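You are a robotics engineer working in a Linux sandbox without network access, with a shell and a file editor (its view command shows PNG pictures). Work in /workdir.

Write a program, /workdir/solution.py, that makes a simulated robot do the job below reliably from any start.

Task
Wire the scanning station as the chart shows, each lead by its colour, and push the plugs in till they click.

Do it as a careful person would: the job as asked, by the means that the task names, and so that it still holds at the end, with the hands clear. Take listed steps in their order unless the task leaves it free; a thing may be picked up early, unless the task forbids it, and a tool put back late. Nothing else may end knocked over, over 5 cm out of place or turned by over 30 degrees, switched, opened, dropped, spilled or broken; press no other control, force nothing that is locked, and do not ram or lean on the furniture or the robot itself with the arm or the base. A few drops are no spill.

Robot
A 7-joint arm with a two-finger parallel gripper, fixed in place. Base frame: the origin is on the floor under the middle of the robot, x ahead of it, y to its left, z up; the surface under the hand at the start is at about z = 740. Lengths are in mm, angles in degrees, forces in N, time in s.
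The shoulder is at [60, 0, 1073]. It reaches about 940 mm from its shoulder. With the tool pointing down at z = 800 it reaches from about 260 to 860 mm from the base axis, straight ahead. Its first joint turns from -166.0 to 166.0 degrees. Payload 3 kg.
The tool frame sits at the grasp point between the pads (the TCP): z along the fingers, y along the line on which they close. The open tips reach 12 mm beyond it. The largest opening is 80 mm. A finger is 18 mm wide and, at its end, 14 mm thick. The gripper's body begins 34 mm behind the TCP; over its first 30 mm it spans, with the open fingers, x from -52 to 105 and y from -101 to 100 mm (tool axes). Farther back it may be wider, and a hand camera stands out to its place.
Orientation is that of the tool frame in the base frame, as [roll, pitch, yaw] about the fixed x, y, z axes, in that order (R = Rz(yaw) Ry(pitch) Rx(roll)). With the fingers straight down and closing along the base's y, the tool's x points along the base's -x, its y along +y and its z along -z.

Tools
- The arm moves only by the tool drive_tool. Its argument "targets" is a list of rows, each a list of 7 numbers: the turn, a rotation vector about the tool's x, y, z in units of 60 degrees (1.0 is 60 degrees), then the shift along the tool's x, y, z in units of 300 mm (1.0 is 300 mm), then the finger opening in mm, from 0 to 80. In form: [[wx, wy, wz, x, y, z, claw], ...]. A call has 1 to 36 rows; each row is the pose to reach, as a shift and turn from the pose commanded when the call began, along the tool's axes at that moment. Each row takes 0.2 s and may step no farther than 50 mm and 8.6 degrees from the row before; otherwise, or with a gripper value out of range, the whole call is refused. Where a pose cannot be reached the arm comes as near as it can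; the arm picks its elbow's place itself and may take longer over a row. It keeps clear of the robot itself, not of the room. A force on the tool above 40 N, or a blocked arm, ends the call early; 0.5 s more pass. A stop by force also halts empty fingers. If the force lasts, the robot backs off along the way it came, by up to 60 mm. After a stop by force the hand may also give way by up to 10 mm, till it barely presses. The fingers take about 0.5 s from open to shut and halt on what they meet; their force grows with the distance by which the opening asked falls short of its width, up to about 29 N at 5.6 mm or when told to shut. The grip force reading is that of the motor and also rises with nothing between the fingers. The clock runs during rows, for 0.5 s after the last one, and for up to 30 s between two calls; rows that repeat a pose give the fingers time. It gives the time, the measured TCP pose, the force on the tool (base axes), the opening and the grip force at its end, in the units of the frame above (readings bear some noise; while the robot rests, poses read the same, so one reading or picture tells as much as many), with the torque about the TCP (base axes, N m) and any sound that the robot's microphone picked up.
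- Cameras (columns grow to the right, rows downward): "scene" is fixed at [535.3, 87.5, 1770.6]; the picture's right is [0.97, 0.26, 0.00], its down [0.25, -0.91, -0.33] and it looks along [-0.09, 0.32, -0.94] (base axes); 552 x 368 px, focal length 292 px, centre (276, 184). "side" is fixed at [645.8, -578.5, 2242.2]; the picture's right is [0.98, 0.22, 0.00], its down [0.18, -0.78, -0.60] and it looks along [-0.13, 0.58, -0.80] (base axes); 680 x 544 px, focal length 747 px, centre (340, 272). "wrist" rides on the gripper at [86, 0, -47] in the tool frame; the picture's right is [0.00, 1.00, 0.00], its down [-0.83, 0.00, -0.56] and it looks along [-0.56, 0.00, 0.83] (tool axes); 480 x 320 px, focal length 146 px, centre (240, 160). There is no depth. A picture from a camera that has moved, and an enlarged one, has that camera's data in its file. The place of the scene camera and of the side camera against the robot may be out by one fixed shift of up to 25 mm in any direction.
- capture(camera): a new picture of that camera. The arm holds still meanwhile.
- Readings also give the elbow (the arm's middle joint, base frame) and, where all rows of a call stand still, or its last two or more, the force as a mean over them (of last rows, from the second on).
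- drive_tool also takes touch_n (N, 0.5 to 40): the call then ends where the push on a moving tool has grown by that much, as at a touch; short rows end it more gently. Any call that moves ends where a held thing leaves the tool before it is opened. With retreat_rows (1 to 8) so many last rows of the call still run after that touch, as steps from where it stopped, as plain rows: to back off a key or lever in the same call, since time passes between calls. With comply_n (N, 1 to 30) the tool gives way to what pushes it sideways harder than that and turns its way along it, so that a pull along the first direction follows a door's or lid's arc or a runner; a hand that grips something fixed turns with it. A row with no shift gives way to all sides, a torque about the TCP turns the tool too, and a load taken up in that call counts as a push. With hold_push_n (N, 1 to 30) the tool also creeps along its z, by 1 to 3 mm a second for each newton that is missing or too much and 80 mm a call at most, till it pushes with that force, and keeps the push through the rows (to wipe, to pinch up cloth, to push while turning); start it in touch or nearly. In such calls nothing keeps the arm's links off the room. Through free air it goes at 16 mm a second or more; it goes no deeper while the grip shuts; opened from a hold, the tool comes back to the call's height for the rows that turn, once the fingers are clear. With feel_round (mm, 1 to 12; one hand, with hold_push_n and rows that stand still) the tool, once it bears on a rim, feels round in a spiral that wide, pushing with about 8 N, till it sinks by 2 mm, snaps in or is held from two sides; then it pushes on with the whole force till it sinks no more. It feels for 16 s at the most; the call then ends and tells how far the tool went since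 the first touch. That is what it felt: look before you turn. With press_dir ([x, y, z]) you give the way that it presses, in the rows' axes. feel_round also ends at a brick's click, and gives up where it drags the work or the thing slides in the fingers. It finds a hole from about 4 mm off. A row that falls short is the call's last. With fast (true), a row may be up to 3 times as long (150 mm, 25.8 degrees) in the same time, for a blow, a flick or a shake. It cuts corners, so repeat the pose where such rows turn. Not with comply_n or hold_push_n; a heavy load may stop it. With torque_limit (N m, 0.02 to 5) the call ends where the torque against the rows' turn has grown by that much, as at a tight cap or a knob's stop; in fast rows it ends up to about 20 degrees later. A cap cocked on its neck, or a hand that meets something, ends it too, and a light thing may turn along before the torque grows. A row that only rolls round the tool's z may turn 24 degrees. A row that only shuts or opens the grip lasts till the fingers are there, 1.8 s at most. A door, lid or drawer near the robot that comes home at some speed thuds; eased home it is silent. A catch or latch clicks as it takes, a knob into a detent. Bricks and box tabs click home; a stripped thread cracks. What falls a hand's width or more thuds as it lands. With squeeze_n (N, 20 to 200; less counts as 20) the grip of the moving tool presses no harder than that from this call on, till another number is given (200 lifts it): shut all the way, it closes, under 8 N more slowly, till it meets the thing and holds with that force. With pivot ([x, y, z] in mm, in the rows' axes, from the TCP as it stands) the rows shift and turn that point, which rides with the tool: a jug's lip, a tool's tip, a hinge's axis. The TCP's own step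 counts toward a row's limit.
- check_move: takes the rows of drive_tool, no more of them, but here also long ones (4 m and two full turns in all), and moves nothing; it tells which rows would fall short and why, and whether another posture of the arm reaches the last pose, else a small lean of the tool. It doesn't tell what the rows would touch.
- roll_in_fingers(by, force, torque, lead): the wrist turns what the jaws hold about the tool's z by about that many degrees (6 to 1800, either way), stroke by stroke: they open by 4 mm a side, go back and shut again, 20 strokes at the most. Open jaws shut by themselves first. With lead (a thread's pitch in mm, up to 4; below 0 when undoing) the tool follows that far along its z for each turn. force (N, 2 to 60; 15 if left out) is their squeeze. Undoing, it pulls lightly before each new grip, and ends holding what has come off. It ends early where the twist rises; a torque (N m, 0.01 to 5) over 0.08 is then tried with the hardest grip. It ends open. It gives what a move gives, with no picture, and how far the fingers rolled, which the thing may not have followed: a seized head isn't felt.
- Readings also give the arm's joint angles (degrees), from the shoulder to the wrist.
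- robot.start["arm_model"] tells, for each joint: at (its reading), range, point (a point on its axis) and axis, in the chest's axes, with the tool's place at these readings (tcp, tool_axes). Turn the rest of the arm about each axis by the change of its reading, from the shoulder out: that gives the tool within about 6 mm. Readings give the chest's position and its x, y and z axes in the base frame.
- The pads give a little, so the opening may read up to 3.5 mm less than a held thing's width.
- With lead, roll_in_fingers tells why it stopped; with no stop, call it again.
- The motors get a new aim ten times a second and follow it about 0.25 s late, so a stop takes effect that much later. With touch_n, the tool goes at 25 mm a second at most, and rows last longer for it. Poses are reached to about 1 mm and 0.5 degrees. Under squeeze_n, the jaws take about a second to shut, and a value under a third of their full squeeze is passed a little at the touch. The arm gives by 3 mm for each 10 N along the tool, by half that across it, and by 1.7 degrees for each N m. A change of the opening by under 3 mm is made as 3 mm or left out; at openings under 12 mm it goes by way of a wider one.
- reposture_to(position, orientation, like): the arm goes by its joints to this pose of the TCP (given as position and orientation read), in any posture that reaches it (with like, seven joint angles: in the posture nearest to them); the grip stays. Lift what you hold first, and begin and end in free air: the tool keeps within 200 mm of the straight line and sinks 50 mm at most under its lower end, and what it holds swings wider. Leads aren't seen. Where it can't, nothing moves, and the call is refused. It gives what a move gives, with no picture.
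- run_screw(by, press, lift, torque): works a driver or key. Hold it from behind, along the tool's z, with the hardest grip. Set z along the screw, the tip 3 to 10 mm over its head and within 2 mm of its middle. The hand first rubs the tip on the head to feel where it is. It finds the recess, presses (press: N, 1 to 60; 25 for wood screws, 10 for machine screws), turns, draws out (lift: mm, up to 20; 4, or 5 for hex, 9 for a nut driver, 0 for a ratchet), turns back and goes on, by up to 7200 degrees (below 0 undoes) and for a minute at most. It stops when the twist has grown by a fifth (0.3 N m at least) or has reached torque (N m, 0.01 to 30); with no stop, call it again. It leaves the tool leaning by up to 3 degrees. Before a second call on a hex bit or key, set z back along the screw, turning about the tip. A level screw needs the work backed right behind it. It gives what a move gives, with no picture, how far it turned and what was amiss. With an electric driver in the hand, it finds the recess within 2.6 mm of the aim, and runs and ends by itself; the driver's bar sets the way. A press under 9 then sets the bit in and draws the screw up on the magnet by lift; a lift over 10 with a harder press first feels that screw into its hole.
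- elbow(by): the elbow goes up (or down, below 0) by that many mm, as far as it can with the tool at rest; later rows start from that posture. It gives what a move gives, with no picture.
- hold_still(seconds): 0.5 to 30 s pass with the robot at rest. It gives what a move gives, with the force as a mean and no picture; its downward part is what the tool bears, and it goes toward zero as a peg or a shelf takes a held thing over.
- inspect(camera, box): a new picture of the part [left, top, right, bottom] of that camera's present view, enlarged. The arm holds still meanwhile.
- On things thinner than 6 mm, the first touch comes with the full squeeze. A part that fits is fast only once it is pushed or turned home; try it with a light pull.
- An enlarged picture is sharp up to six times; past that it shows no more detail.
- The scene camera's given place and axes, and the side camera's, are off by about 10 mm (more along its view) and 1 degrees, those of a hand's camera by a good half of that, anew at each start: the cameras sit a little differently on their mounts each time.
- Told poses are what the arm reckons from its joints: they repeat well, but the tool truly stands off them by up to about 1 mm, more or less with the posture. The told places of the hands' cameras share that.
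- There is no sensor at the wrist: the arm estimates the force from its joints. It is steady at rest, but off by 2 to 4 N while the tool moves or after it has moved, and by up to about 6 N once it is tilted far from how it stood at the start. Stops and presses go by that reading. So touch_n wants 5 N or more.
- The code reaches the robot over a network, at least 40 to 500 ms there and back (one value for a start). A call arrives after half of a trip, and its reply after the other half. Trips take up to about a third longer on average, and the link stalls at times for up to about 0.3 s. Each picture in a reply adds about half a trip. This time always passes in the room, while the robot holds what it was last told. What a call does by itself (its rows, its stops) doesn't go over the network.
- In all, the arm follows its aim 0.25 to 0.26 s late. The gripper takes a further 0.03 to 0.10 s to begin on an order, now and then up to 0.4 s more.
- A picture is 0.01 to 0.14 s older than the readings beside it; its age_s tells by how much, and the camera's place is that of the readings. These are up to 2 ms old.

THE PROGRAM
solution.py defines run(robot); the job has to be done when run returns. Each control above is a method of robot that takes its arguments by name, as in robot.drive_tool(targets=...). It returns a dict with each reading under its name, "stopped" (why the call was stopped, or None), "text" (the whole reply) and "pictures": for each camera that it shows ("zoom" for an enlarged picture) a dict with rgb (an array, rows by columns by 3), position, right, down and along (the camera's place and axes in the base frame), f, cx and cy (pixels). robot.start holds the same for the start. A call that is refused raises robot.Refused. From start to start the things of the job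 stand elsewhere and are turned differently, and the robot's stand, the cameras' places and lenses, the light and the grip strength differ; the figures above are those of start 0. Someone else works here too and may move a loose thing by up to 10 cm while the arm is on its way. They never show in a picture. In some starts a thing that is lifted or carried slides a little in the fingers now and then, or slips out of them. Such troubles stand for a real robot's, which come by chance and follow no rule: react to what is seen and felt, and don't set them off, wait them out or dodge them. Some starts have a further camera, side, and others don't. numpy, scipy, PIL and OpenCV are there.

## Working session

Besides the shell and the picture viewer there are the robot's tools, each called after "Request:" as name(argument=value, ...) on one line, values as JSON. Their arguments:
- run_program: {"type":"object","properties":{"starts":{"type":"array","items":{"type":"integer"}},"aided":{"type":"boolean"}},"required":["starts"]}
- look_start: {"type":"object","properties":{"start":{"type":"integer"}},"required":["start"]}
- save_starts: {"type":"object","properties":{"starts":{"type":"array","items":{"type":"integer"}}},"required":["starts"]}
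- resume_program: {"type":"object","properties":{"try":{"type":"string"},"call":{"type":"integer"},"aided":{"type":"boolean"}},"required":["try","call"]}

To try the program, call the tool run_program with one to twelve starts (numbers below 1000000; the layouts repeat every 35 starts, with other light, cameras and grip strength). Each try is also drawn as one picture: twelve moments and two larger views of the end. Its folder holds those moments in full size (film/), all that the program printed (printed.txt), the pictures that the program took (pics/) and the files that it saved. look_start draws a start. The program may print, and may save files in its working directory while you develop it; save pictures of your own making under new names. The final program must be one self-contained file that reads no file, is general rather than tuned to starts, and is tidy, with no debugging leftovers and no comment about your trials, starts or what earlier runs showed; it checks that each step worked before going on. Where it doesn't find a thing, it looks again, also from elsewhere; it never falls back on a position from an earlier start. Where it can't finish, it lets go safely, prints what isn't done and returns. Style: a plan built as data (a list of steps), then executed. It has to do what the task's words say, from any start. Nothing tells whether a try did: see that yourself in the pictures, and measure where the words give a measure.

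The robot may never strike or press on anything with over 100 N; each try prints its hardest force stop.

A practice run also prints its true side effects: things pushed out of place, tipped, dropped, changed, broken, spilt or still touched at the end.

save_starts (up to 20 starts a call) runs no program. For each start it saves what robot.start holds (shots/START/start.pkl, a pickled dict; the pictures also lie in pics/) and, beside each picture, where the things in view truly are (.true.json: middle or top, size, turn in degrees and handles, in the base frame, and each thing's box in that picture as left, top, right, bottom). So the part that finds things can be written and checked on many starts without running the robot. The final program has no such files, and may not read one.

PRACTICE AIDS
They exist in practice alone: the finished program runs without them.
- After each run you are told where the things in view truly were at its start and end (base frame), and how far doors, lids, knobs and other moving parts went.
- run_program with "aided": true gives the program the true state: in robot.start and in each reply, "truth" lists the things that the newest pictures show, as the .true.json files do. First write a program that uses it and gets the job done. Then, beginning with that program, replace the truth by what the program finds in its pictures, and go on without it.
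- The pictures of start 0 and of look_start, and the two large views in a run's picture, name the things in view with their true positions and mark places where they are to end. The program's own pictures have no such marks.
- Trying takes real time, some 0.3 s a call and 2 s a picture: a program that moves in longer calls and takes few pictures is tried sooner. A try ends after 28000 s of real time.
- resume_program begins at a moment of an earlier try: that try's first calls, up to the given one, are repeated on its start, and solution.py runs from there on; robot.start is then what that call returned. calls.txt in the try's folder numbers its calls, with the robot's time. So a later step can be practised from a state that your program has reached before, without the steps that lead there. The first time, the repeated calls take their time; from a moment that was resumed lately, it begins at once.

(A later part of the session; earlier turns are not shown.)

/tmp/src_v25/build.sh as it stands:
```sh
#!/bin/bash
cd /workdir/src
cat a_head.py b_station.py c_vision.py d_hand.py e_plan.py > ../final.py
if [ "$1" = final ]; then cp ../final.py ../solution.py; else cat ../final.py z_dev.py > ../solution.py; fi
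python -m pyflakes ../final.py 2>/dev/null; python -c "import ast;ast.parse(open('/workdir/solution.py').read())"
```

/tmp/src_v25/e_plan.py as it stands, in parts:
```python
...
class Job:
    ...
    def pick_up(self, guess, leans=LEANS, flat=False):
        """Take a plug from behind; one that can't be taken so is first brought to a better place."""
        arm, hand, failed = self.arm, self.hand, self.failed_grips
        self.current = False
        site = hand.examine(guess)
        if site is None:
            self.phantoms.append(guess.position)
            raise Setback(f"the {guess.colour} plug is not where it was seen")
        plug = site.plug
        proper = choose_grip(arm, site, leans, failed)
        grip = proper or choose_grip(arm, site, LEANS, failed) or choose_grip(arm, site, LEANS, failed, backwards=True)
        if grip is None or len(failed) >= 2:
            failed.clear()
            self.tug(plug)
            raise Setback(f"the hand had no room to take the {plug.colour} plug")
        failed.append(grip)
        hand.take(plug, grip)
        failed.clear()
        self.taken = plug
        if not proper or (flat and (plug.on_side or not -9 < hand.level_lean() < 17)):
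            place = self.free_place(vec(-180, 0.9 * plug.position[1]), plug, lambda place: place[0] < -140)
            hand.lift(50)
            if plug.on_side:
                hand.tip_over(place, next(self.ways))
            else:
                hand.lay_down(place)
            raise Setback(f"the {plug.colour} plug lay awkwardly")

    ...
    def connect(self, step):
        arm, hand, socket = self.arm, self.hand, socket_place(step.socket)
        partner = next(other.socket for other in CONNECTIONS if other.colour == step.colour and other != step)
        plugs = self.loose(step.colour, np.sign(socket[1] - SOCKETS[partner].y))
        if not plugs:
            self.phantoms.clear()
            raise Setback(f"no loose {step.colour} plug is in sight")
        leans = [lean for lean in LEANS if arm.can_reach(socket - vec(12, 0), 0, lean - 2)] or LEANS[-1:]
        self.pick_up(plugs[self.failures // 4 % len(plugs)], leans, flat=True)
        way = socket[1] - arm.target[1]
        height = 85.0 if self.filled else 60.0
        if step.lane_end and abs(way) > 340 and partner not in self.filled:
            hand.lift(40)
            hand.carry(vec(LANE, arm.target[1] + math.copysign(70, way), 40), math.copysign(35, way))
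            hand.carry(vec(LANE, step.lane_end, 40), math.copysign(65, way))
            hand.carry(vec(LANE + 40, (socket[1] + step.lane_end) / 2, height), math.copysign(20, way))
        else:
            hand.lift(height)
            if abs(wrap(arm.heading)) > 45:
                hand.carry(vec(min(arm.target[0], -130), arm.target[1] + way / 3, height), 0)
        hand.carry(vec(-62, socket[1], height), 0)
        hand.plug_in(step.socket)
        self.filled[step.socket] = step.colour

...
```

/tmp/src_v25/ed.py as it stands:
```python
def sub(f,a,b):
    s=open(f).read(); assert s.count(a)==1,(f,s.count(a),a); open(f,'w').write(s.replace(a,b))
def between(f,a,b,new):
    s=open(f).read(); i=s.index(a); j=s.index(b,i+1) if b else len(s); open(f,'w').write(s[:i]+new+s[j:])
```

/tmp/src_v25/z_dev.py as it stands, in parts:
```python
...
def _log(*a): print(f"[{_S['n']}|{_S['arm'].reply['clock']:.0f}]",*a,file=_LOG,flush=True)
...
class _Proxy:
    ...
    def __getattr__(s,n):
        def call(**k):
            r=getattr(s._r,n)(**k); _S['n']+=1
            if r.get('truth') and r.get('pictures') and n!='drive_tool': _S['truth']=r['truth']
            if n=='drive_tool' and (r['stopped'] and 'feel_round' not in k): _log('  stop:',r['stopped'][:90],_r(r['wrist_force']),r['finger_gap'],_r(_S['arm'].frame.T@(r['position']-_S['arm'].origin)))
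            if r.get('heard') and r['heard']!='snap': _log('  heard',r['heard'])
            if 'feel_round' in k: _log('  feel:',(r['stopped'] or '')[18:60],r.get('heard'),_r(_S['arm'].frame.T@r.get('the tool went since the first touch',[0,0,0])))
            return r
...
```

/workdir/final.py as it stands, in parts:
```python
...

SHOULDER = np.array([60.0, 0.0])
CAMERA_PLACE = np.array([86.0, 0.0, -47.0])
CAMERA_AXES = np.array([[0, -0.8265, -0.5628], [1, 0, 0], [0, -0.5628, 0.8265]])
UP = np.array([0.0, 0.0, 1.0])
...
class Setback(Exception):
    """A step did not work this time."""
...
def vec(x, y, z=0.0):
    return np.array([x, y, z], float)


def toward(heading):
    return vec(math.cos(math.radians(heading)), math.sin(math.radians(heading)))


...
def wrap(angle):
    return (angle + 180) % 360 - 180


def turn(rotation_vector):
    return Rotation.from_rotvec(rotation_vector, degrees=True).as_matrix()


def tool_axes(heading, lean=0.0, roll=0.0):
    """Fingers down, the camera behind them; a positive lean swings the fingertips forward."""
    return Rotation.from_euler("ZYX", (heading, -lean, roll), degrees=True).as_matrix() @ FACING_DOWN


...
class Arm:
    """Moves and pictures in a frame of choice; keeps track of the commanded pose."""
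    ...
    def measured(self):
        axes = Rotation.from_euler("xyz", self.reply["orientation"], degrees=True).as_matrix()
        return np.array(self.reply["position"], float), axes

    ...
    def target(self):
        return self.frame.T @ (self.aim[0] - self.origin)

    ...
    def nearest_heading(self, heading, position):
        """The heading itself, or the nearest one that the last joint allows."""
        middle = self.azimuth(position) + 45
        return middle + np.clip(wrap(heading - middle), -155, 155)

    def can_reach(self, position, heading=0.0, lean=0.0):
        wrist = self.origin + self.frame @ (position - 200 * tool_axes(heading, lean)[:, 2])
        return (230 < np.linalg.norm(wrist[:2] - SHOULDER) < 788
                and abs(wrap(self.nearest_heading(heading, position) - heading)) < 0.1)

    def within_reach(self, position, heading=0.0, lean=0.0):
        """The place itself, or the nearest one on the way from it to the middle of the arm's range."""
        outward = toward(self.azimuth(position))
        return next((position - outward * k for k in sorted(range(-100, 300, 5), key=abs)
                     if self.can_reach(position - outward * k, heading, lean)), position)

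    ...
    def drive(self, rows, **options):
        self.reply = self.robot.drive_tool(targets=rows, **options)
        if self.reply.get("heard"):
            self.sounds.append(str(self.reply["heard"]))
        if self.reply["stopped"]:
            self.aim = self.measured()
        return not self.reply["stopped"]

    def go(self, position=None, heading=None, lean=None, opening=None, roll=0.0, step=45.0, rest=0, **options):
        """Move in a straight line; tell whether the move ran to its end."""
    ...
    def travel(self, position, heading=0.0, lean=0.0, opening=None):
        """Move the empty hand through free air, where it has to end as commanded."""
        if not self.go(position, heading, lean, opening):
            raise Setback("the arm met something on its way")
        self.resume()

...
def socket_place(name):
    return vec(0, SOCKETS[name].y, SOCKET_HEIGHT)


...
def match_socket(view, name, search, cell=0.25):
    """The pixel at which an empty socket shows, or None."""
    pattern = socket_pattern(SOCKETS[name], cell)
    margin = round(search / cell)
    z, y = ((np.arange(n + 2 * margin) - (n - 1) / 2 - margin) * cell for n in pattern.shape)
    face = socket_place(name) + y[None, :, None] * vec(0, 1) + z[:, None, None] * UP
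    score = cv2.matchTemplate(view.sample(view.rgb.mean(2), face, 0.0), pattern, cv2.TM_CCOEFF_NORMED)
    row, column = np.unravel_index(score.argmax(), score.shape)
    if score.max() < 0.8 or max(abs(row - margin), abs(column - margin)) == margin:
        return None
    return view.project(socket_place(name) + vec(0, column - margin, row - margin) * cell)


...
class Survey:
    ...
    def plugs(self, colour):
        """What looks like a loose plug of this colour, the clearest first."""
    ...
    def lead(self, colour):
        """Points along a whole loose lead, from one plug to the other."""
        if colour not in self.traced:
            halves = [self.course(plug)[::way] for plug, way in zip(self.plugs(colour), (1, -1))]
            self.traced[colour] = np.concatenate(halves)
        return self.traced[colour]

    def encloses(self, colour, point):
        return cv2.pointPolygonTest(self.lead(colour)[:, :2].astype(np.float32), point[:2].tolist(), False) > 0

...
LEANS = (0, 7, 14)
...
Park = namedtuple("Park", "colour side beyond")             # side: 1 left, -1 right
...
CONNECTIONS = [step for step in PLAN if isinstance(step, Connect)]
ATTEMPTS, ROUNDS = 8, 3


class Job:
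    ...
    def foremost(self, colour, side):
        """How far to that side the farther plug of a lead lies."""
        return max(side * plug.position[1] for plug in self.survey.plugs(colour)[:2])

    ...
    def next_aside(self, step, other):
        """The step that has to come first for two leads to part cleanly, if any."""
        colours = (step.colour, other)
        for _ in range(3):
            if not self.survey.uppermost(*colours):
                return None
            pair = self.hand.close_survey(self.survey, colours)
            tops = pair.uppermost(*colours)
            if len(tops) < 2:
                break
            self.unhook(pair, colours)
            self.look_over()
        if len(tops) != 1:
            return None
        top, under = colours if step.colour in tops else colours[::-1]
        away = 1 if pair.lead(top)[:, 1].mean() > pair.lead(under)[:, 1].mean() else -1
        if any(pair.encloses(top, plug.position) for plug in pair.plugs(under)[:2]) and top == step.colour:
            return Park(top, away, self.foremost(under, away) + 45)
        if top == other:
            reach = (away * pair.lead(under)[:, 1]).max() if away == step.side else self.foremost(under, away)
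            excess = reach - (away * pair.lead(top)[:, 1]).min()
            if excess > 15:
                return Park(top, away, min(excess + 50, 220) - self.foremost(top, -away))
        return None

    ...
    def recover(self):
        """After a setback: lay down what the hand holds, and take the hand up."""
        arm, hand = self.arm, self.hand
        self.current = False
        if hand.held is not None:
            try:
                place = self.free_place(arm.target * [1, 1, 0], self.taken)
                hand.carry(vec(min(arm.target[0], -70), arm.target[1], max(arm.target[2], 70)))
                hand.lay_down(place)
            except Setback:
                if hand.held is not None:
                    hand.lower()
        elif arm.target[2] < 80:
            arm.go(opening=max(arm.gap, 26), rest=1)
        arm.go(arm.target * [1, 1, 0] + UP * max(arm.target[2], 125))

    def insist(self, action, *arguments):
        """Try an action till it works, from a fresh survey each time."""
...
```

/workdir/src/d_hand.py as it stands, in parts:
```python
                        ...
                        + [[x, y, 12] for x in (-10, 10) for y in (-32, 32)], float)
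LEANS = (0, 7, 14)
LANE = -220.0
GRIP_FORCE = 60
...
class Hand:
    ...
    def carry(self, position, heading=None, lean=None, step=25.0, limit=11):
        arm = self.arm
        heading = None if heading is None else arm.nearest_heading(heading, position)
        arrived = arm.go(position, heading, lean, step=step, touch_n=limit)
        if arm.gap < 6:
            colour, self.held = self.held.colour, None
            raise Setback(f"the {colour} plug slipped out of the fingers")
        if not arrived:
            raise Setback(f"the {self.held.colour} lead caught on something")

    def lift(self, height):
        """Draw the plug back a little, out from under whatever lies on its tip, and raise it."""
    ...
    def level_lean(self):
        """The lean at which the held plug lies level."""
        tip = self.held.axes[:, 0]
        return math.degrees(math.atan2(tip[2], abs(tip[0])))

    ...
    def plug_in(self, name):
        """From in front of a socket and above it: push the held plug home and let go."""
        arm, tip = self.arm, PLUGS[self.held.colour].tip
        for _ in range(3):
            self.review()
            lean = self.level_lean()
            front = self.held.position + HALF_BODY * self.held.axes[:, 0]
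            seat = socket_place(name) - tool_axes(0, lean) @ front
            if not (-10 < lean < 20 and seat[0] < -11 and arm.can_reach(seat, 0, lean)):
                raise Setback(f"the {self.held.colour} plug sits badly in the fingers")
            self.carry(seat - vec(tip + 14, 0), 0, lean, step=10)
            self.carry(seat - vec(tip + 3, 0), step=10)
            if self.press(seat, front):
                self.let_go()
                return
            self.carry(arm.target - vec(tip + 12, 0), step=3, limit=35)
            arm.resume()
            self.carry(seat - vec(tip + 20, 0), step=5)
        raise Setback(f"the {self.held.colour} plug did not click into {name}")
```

Request:
resume_program(try="028_start154", call=182, aided=true)

```text
start 154: the program ran to its end; ended at 297 s after 2 calls; force stops 0; side effects: none; picture: runs/032_start154/film.png
truly, at the start (base frame, mm): red lead middle [405.0, 378.0, 743.0]; red plug middle [386.0, 498.0, 746.0], turned -9.0 degrees; red plug middle [458.0, 487.0, 746.0], turned -9.0 degrees; black lead middle [749.0, 34.0, 743.0]; black plug middle [724.0, 152.0, 746.0], turned -6.0 degrees; black plug middle [796.0, 145.0, 746.0], turned -6.0 degrees; green lead middle [542.0, 320.0, 743.0]; green plug middle [589.0, 432.0, 746.0], turned -40.0 degrees; green plug middle [644.0, 385.0, 746.0], turned -40.0 degrees; yellow lead middle [652.0, 156.0, 743.0]; yellow plug middle [660.0, 292.0, 747.0], turned -18.0 degrees; yellow plug middle [729.0, 269.0, 747.0], turned -18.0 degrees; blue lead middle [188.0, 624.0, 743.0]; blue plug middle [270.0, 715.0, 747.0], turned -59.0 degrees; blue plug middle [307.0, 654.0, 747.0], turned -59.0 degrees
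truly, at the end (base frame, mm): red lead middle [338.0, 530.0, 752.0]; red plug middle [416.0, 657.0, 782.0], turned -45.0 degrees; red plug middle [462.0, 496.0, 746.0], turned -77.0 degrees; black lead middle [737.0, -14.0, 742.0]; black plug middle [813.0, 84.0, 746.0], turned -48.0 degrees; black plug middle [838.0, 32.0, 746.0], turned -46.0 degrees; green lead middle [542.0, 320.0, 743.0]; green plug middle [589.0, 432.0, 746.0], turned -40.0 degrees; green plug middle [644.0, 385.0, 746.0], turned -40.0 degrees; yellow lead middle [652.0, 156.0, 743.0]; yellow plug middle [660.0, 292.0, 747.0], turned -18.0 degrees; yellow plug middle [729.0, 269.0, 747.0], turned -18.0 degrees; blue lead middle [127.0, 612.0, 743.0]; blue plug middle [171.0, 734.0, 747.0], turned -31.0 degrees; blue plug middle [219.0, 680.0, 747.0], turned -38.0 degrees
{'stopped': None, 'clock': 292.0, 'position': [755.2, 204.7, 998.9], 'orientation': [179.2, -16.1, -135.5], 'wrist_force': [3.1, 1.7, 0.3], 'wrist_torque': [-0.19, 0.37, -0.12], 'finger_gap': 27.2, 'grasp_force': 0.0, 'joint angles': [14.9, 77.3, 78.9, 6.0, -83.9, 116.4, -25.5], 'elbow': [340.0, 158.0, 1127.2], 'out of reach, approached as far as the arm can': 'row 8 (row 8: joint 4 at its end (1 is at the shoulder); short by 4.0 mm and 0.0 degrees)', "joints allow a turn about the tool's z of": [140.0, -180.0], 'chest position': [-0.2, -0.0, 1072.9], 'chest axes': [[1.0, 0.0, 0.0], [0.0, 1.0, 0.0], [0.0, 0.0, 1.0]]}
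clock: 294.8
position: [694.9, 188.5, 999.1]
orientation: [179.2, -15.9, -135.4]
wrist_force: [3.6, 2.9, 2.2]
wrist_torque: [-0.24, 0.33, -0.03]
finger_gap: 27.2
grasp_force: 0.1
joint angles: [-27.2, 69.2, 86.1, 74.4, -67.5, 107.8, 2.6]
elbow: [362.0, -63.0, 1180.1]
chest position: [-0.2, -0.0, 1072.9]
chest axes: [[1.0, -0.0001, 0.0], [0.0001, 1.0, 0.0], [0.0, 0.0, 1.0]]
[-99.4030649   99.57670756 199.2       ] [-13.1, 72.6, 87.2, 101.3, -73.5, 84.4, 42.2]
```

```bash
cd /workdir/src; cat > /tmp/e.py <<'E'
import sys; sys.path.insert(0,'/workdir/src')
from ed import *
sub('a_head.py',"SHOULDER = np.array([60.0, 0.0])\n","""SHOULDER = np.array([60.0, 0.0, 1073.0])
HAND_LENGTH, WRIST_OFFSET = 207.0, 88.0
STRETCH = 710.0             # shoulder to wrist, with the elbow still a little bent
""")
f='a_head.py'
between(f,"    def can_reach","    def within_reach",'''    def can_reach(self, position, heading=0.0, lean=0.0):
        fingers = self.frame @ tool_axes(heading, lean)[:, 2]
        wrist = self.origin + self.frame @ position - HAND_LENGTH * fingers - SHOULDER
        stretch = math.hypot(wrist @ fingers, np.linalg.norm(np.cross(wrist, fingers)) - WRIST_OFFSET)
        return (np.linalg.norm(wrist[:2]) > 230 and stretch < STRETCH
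                and abs(wrap(self.nearest_heading(heading, position) - heading)) < 0.1)

''')
between(f,"        if self.reply[\"stopped\"]:\n            self.aim","    def go(",'''        halted = self.reply["stopped"] or "out of reach" in self.reply["text"]
        if halted:
            self.aim = self.measured()
        return not halted

    def bend_elbow(self):
        """An elbow that has passed the straight won't bend along a line; bring it back by the joints."""
        joints = list(self.reply["joint angles"])
        if joints[3] < 30:
            self.reply = self.robot.reposture_to(position=(self.measured()[0] * [0.92, 0.92, 1]).tolist(),
                                                 orientation=list(self.reply["orientation"]),
                                                 like=joints[:3] + [70] + joints[4:])
            self.aim = self.measured()

''')
sub(f,'raise Setback("the arm met something on its way")','raise Setback("the hand did not get where it was sent")')
f='e_plan.py'
sub(f,'''        arm.go(arm.target * [1, 1, 0] + UP * max(arm.target[2], 125))
''','''        arm.go(arm.target * [1, 1, 0] + UP * max(arm.target[2], 125))
        arm.bend_elbow()
''')
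sub(f,'''ATTEMPTS, ROUNDS = 8, 3
''','''LINE_UP = ("blue", "red", "green", "yellow", "black")      # from left to right, as the plan needs them
ATTEMPTS, ROUNDS = 8, 3
''')
between(f,"        away = 1 if pair.lead(top)","        return None\n\n    def clear_way",'''        away = 1 if LINE_UP.index(top) < LINE_UP.index(under) else -1
        if top == other:
            reach = (away * pair.lead(under)[:, 1]).max() if away == step.side else self.foremost(under, away)
            excess = reach - (away * pair.lead(top)[:, 1]).min()
            if excess > 15:
                return Park(top, away, min(excess + 50, 220) - self.foremost(top, -away))
        elif isinstance(step, Connect) and any(pair.encloses(top, plug.position) for plug in pair.plugs(under)[:2]):
            return Park(top, away, self.foremost(under, away) + 45)
''')
sub('z_dev.py',"            if r.get('heard') and","            if 'out of reach' in r['text']: _log('  SHORT',[v for k,v in r.items() if k.startswith('out of')],r['joint angles'])\n            if r['joint angles'][3]<40: _log('  elbow',r['joint angles'][3]) if n=='drive_tool' else 0\n            if r.get('heard') and") if 0 else None
sub('z_dev.py',"            if r.get('heard') and","            if 'out of reach' in r['text']: _log('  SHORT',[v for k,v in r.items() if k.startswith('out of')],r['joint angles'])\n            if n=='drive_tool' and r['joint angles'][3]<40: _log('  elbow',r['joint angles'][3])\n            if r.get('heard') and")
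E
python /tmp/e.py; ./build.sh; cd ..; python - <<'E'
import glob,re,pickle,numpy as np
from final import *
st={}
for f in sorted(glob.glob('runs/0*/dev.log')):
    s=int(re.search(r'start(\d+)',f)[1])%35
    m=re.findall(r'station \d+ (\[.*?\]) (\S+)',open(f).read())
    if m: st[s]=(np.array(eval(m[-1][0])),float(m[-1][1]))
class R: start=pickle.load(open('shots/0/start.pkl','rb'))
arm=Arm(R); seen=set()
for l,(o,h) in sorted(st.items()):
    arm.origin=o; arm.frame=turn(UP*h); k=tuple((np.round((arm.frame.T@o)[:2]/10)*10).astype(int))
    if k in seen: continue
    seen.add(k)
    print(l,k,round(h),[(n.split()[0],[le for le in LEANS if arm.can_reach(socket_place(n)-vec(12,0),0,le-2)]) for n in('printer DATA','reader DATA')],
      'park',[[y for y in range(400,620,10) if arm.can_reach(vec(-141,s*y,15),0,-3)][-1:] for s in(1,-1)],
      'survey',[arm.within_reach(vec(-110,y,290),0,-15).round().tolist() for y in(340,-340)],
      'ms',all(arm.can_reach(vec(0,y,hh)-toward(hd)*d,hd,le) for y,hd,d,hh,le in [(-26, 0, 130, 210, 0), (-26, 40, 110, 160, 0), (-26, 0, 80, 140, 0), (-26, -40, 110, 160, 0),(-26, 0, 90, 120, 22), (-270, 0, 90, 170, 0), (150, 0, 90, 170, 0), (290, 0, 90, 170, 0)]))
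E
```

```text
0 (np.int64(670), np.int64(0)) 45 [('printer', [0, 7, 14]), ('reader', [0, 7, 14])] park [[560], [610]] survey [[-110.0, 340.0, 290.0], [-110.0, -340.0, 290.0]] ms True
1 (np.int64(730), np.int64(-150)) 45 [('printer', [0, 7, 14]), ('reader', [7, 14])] park [[610], [450]] survey [[-110.0, 340.0, 290.0], [-110.0, -340.0, 290.0]] ms True
2 (np.int64(730), np.int64(50)) 45 [('printer', [7, 14]), ('reader', [0, 7, 14])] park [[470], [610]] survey [[-110.0, 340.0, 290.0], [-110.0, -340.0, 290.0]] ms True
4 (np.int64(730), np.int64(0)) 45 [('printer', [0, 7, 14]), ('reader', [0, 7, 14])] park [[520], [600]] survey [[-110.0, 340.0, 290.0], [-110.0, -340.0, 290.0]] ms True
5 (np.int64(770), np.int64(-100)) 45 [('printer', [0, 7, 14]), ('reader', [14])] park [[560], [450]] survey [[-110.0, 340.0, 290.0], [-118.0, -334.0, 290.0]] ms True
6 (np.int64(780), np.int64(-50)) 45 [('printer', [7, 14]), ('reader', [7, 14])] park [[510], [500]] survey [[-110.0, 340.0, 290.0], [-110.0, -340.0, 290.0]] ms True
7 (np.int64(720), np.int64(50)) 45 [('printer', [7, 14]), ('reader', [0, 7, 14])] park [[470], [610]] survey [[-110.0, 340.0, 290.0], [-110.0, -340.0, 290.0]] ms True
8 (np.int64(680), np.int64(-50)) 45 [('printer', [0, 7, 14]), ('reader', [0, 7, 14])] park [[610], [600]] survey [[-110.0, 340.0, 290.0], [-110.0, -340.0, 290.0]] ms True
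9 (np.int64(720), np.int64(-100)) 45 [('printer', [0, 7, 14]), ('reader', [0, 7, 14])] park [[610], [500]] survey [[-110.0, 340.0, 290.0], [-110.0, -340.0, 290.0]] ms True
10 (np.int64(720), np.int64(-50)) 45 [('printer', [0, 7, 14]), ('reader', [0, 7, 14])] park [[570], [550]] survey [[-110.0, 340.0, 290.0], [-110.0, -340.0, 290.0]] ms True
11 (np.int64(670), np.int64(50)) 45 [('printer', [0, 7, 14]), ('reader', [0, 7, 14])] park [[510], [610]] survey [[-110.0, 340.0, 290.0], [-110.0, -340.0, 290.0]] ms True
14 (np.int64(780), np.int64(-100)) 45 [('printer', [0, 7, 14]), ('reader', [14])] park [[560], [450]] survey [[-110.0, 340.0, 290.0], [-123.0, -332.0, 290.0]] ms True
15 (np.int64(720), np.int64(0)) 45 [('printer', [0, 7, 14]), ('reader', [0, 7, 14])] park [[520], [600]] survey [[-110.0, 340.0, 290.0], [-110.0, -340.0, 290.0]] ms True
19 (np.int64(720), np.int64(-150)) 45 [('printer', [0, 7, 14]), ('reader', [7, 14])] park [[610], [450]] survey [[-110.0, 340.0, 290.0], [-110.0, -340.0, 290.0]] ms True
20 (np.int64(730), np.int64(-50)) 45 [('printer', [0, 7, 14]), ('reader', [0, 7, 14])] park [[570], [550]] survey [[-110.0, 340.0, 290.0], [-110.0, -340.0, 290.0]] ms True
27 (np.int64(680), np.int64(-150)) 45 [('printer', [0, 7, 14]), ('reader', [0, 7, 14])] park [[610], [500]] survey [[-110.0, 340.0, 290.0], [-110.0, -340.0, 290.0]] ms True
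29 (np.int64(780), np.int64(0)) 45 [('printer', [14]), ('reader', [0, 7, 14])] park [[460], [550]] survey [[-114.0, 338.0, 290.0], [-110.0, -340.0, 290.0]] ms True
31 (np.int64(770), np.int64(-50)) 45 [('printer', [7, 14]), ('reader', [7, 14])] park [[510], [500]] survey [[-110.0, 340.0, 290.0], [-110.0, -340.0, 290.0]] ms True
33 (np.int64(680), np.int64(0)) 45 [('printer', [0, 7, 14]), ('reader', [0, 7, 14])] park [[560], [610]] survey [[-110.0, 340.0, 290.0], [-110.0, -340.0, 290.0]] ms True
```

```bash
cd /workdir; python - <<'E'
import pickle,numpy as np,final
from final import *
class R: start=pickle.load(open('shots/0/start.pkl','rb'))
arm=Arm(R); arm.frame=turn(UP*45)
def stretch(p,hd,le):
    f=arm.frame@tool_axes(hd,le)[:,2]; w=arm.origin+arm.frame@p-207*f-SHOULDER
    return round(math.hypot(w@f,np.linalg.norm(np.cross(w,f))-88))
for d,l in ((778,-100),(778,-150),(778,0),(778,50),(778,100),(728,-200),(728,100),(828,-50)):
    arm.origin=arm.frame@vec(d,l,740)
    print(d,l,[(n,[stretch(socket_place(n)-vec(14,0,-8),0,le) for le in(0,7,14,21,28)]) for n in('printer DATA','reader DATA')],[[y for y in range(300,620,10) if arm.can_reach(vec(-200,s*y,15),0,-3)][-1:] for s in(1,-1)])
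E
sed -n '/== yellow computer READ/,/== blue scale/p' runs/028_start148/dev.log | head -20 | cut -c1-190; grep -h "sits badly" -B1 runs/02[058]*/dev.log | cut -c1-170
```

```text
778 -100 [('printer DATA', [689, 668, 648, 632, 619]), ('reader DATA', [739, 719, 701, 685, 672])] [[610], [510]]
778 -150 [('printer DATA', [673, 651, 631, 615, 601]), ('reader DATA', [764, 745, 727, 712, 699])] [[610], [460]]
778 0 [('printer DATA', [730, 709, 691, 675, 662]), ('reader DATA', [696, 675, 656, 640, 626])] [[520], [610]]
778 50 [('printer DATA', [754, 734, 716, 701, 688]), ('reader DATA', [679, 657, 638, 621, 608])] [[470], [610]]
778 100 [('printer DATA', [780, 761, 744, 729, 716]), ('reader DATA', [664, 642, 622, 606, 592])] [[420], [610]]
728 -200 [('printer DATA', [611, 589, 570, 553, 540]), ('reader DATA', [751, 732, 716, 701, 689])] [[610], [450]]
728 100 [('printer DATA', [739, 721, 704, 689, 677]), ('reader DATA', [616, 595, 575, 559, 546])] [[470], [610]]
828 -50 [('printer DATA', [754, 732, 713, 697, 683]), ('reader DATA', [762, 740, 722, 705, 692])] [[520], [510]]
[307|553] == yellow computer READ -1 None
[320|568] seen q=0.92 yellow [-131.2, -118.4, 7.5] hd=51 pitch=0.6 roll=1.4 side=0  TRUE [-131.3, -119.0, 7.1] hd=51 tilt=90
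[320|568] grip skew=0 lean=0 open=30 slide=0 z=14.5
[325|577]   closed 15.2 32.8
[325|577] took [-2.4, 0.0, 7.5] -0.1
[330|588] review q [0.56, 0.78] held [-2.9, -0.0, 11.7] -15.4 at [-59.1, -52.4, 72.8]  TRUE [-60.0, -52.9, 72.1] hd=-0 tilt=113
[330|588] SETBACK the yellow plug sits badly in the fingers gap 15.2
[331|590] move yellow -> [-86.0, -50.0]
[334|594]   stop: stopped in row 5: the force on the tool changed by as much as was asked; the commanded pos [-0.4, -0.1, 1.9] 15.2 [-85.2, -50.7, 24.2]
[349|614] seen q=0.96 yellow [-77.0, -51.7, 6.6] hd=56 pitch=-0.4 roll=0.9 side=0  TRUE [-77.4, -52.6, 7.1] hd=56 tilt=90
[349|614] grip skew=-30 lean=0 open=44 slide=0 z=14.5
[354|623]   closed 15.2 33.0
[354|623] took [-2.2, 0.0, 7.9] 0.1
[358|629] review q [0.36, 0.66] held [-2.9, 0.0, 3.7] 5.4 at [-59.4, -52.1, 81.9]  TRUE [-54.3, -51.5, 78.1] hd=1 tilt=91
[361|633]   feel: it sank and bears again, or is held from t snap [10.3, -0.0, 3.1]
[361|642] press True -4.7 [-5.1, -0.7, 3.5] 15.2
[363|645] == blue scale DATA -1 -230
[195|362] review q [0.37, 0.67] held [-0.1, 0.0, 14.0] -4.3 at [-60.3, 334.8, 72.1]  TRUE [-62.9, 334.8, 72.0] hd=0 tilt=110
[195|362] SETBACK the green plug sits badly in the fingers gap 15.8
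--
[301|554] review q [0.45, 0.71] held [-2.6, 0.0, 11.7] -15.7 at [-59.8, -338.5, 72.9]  TRUE [-60.6, -338.3, 72.0] hd=0 tilt=115
[301|554] SETBACK the yellow plug sits badly in the fingers gap 15.2
--
[329|601] review q [0.49, 0.72] held [-3.1, 0.0, 11.8] -16.5 at [-59.9, -338.7, 73.3]  TRUE [-59.9, -339.1, 72.0] hd=1 tilt=117
[329|601] SETBACK the yellow plug sits badly in the fingers gap 15.2
--
[443|839] review q [0.22, 0.66] held [-1.4, 0.0, 15.3] -14.3 at [-61.4, -104.2, 70.1]  TRUE [-62.1, -105.0, 69.0] hd=0 tilt=114
[443|839] SETBACK the blue plug sits badly in the fingers gap 14.8
--
[330|588] review q [0.56, 0.78] held [-2.9, -0.0, 11.7] -15.4 at [-59.1, -52.4, 72.8]  TRUE [-60.0, -52.9, 72.1] hd=-0 tilt=113
[330|588] SETBACK the yellow plug sits badly in the fingers gap 15.2
```

```bash
cd /workdir/src; cat > /tmp/e.py <<'E'
import sys; sys.path.insert(0,'/workdir/src')
from ed import *
f='a_head.py'
sub(f,"def can_reach(self, position, heading=0.0, lean=0.0):","def can_reach(self, position, heading=0.0, lean=0.0, leeway=0.0):")
sub(f,"stretch < STRETCH\n","stretch < STRETCH + leeway\n")
f='d_hand.py'
sub(f,"LEANS = (0, 7, 14)\n","LEANS, UTMOST_LEAN = (0, 7, 14), 20\n")
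sub(f,"if not (-10 < lean < 20 and seat[0] < -11 and arm.can_reach(seat, 0, lean)):","if not (-10 < lean < UTMOST_LEAN + 4 and seat[0] < -11 and arm.can_reach(seat, 0, lean, leeway=5)):")
sub(f,'''        arrived = arm.go(position, heading, lean, step=step, touch_n=limit)
''','''        start = arm.target
        arrived = arm.go(position, heading, lean, step=step, touch_n=limit)
''')
sub(f,'''        if not arrived:
            raise Setback(f"the {self.held''','''        if not arrived:
            back = start - arm.target
            arm.go(arm.target + back * 60 / max(np.linalg.norm(back), 60), step=step, touch_n=limit)
            raise Setback(f"the {self.held''')
f='e_plan.py'
sub(f,"or LEANS[-1:]","or [UTMOST_LEAN]")
sub(f,"not -9 < hand.level_lean() < 17))","not -9 < hand.level_lean() < UTMOST_LEAN + 2))")
E
python /tmp/e.py; ./build.sh; cp -r /workdir/src /tmp/src_v26
```

```text
(no output)
```

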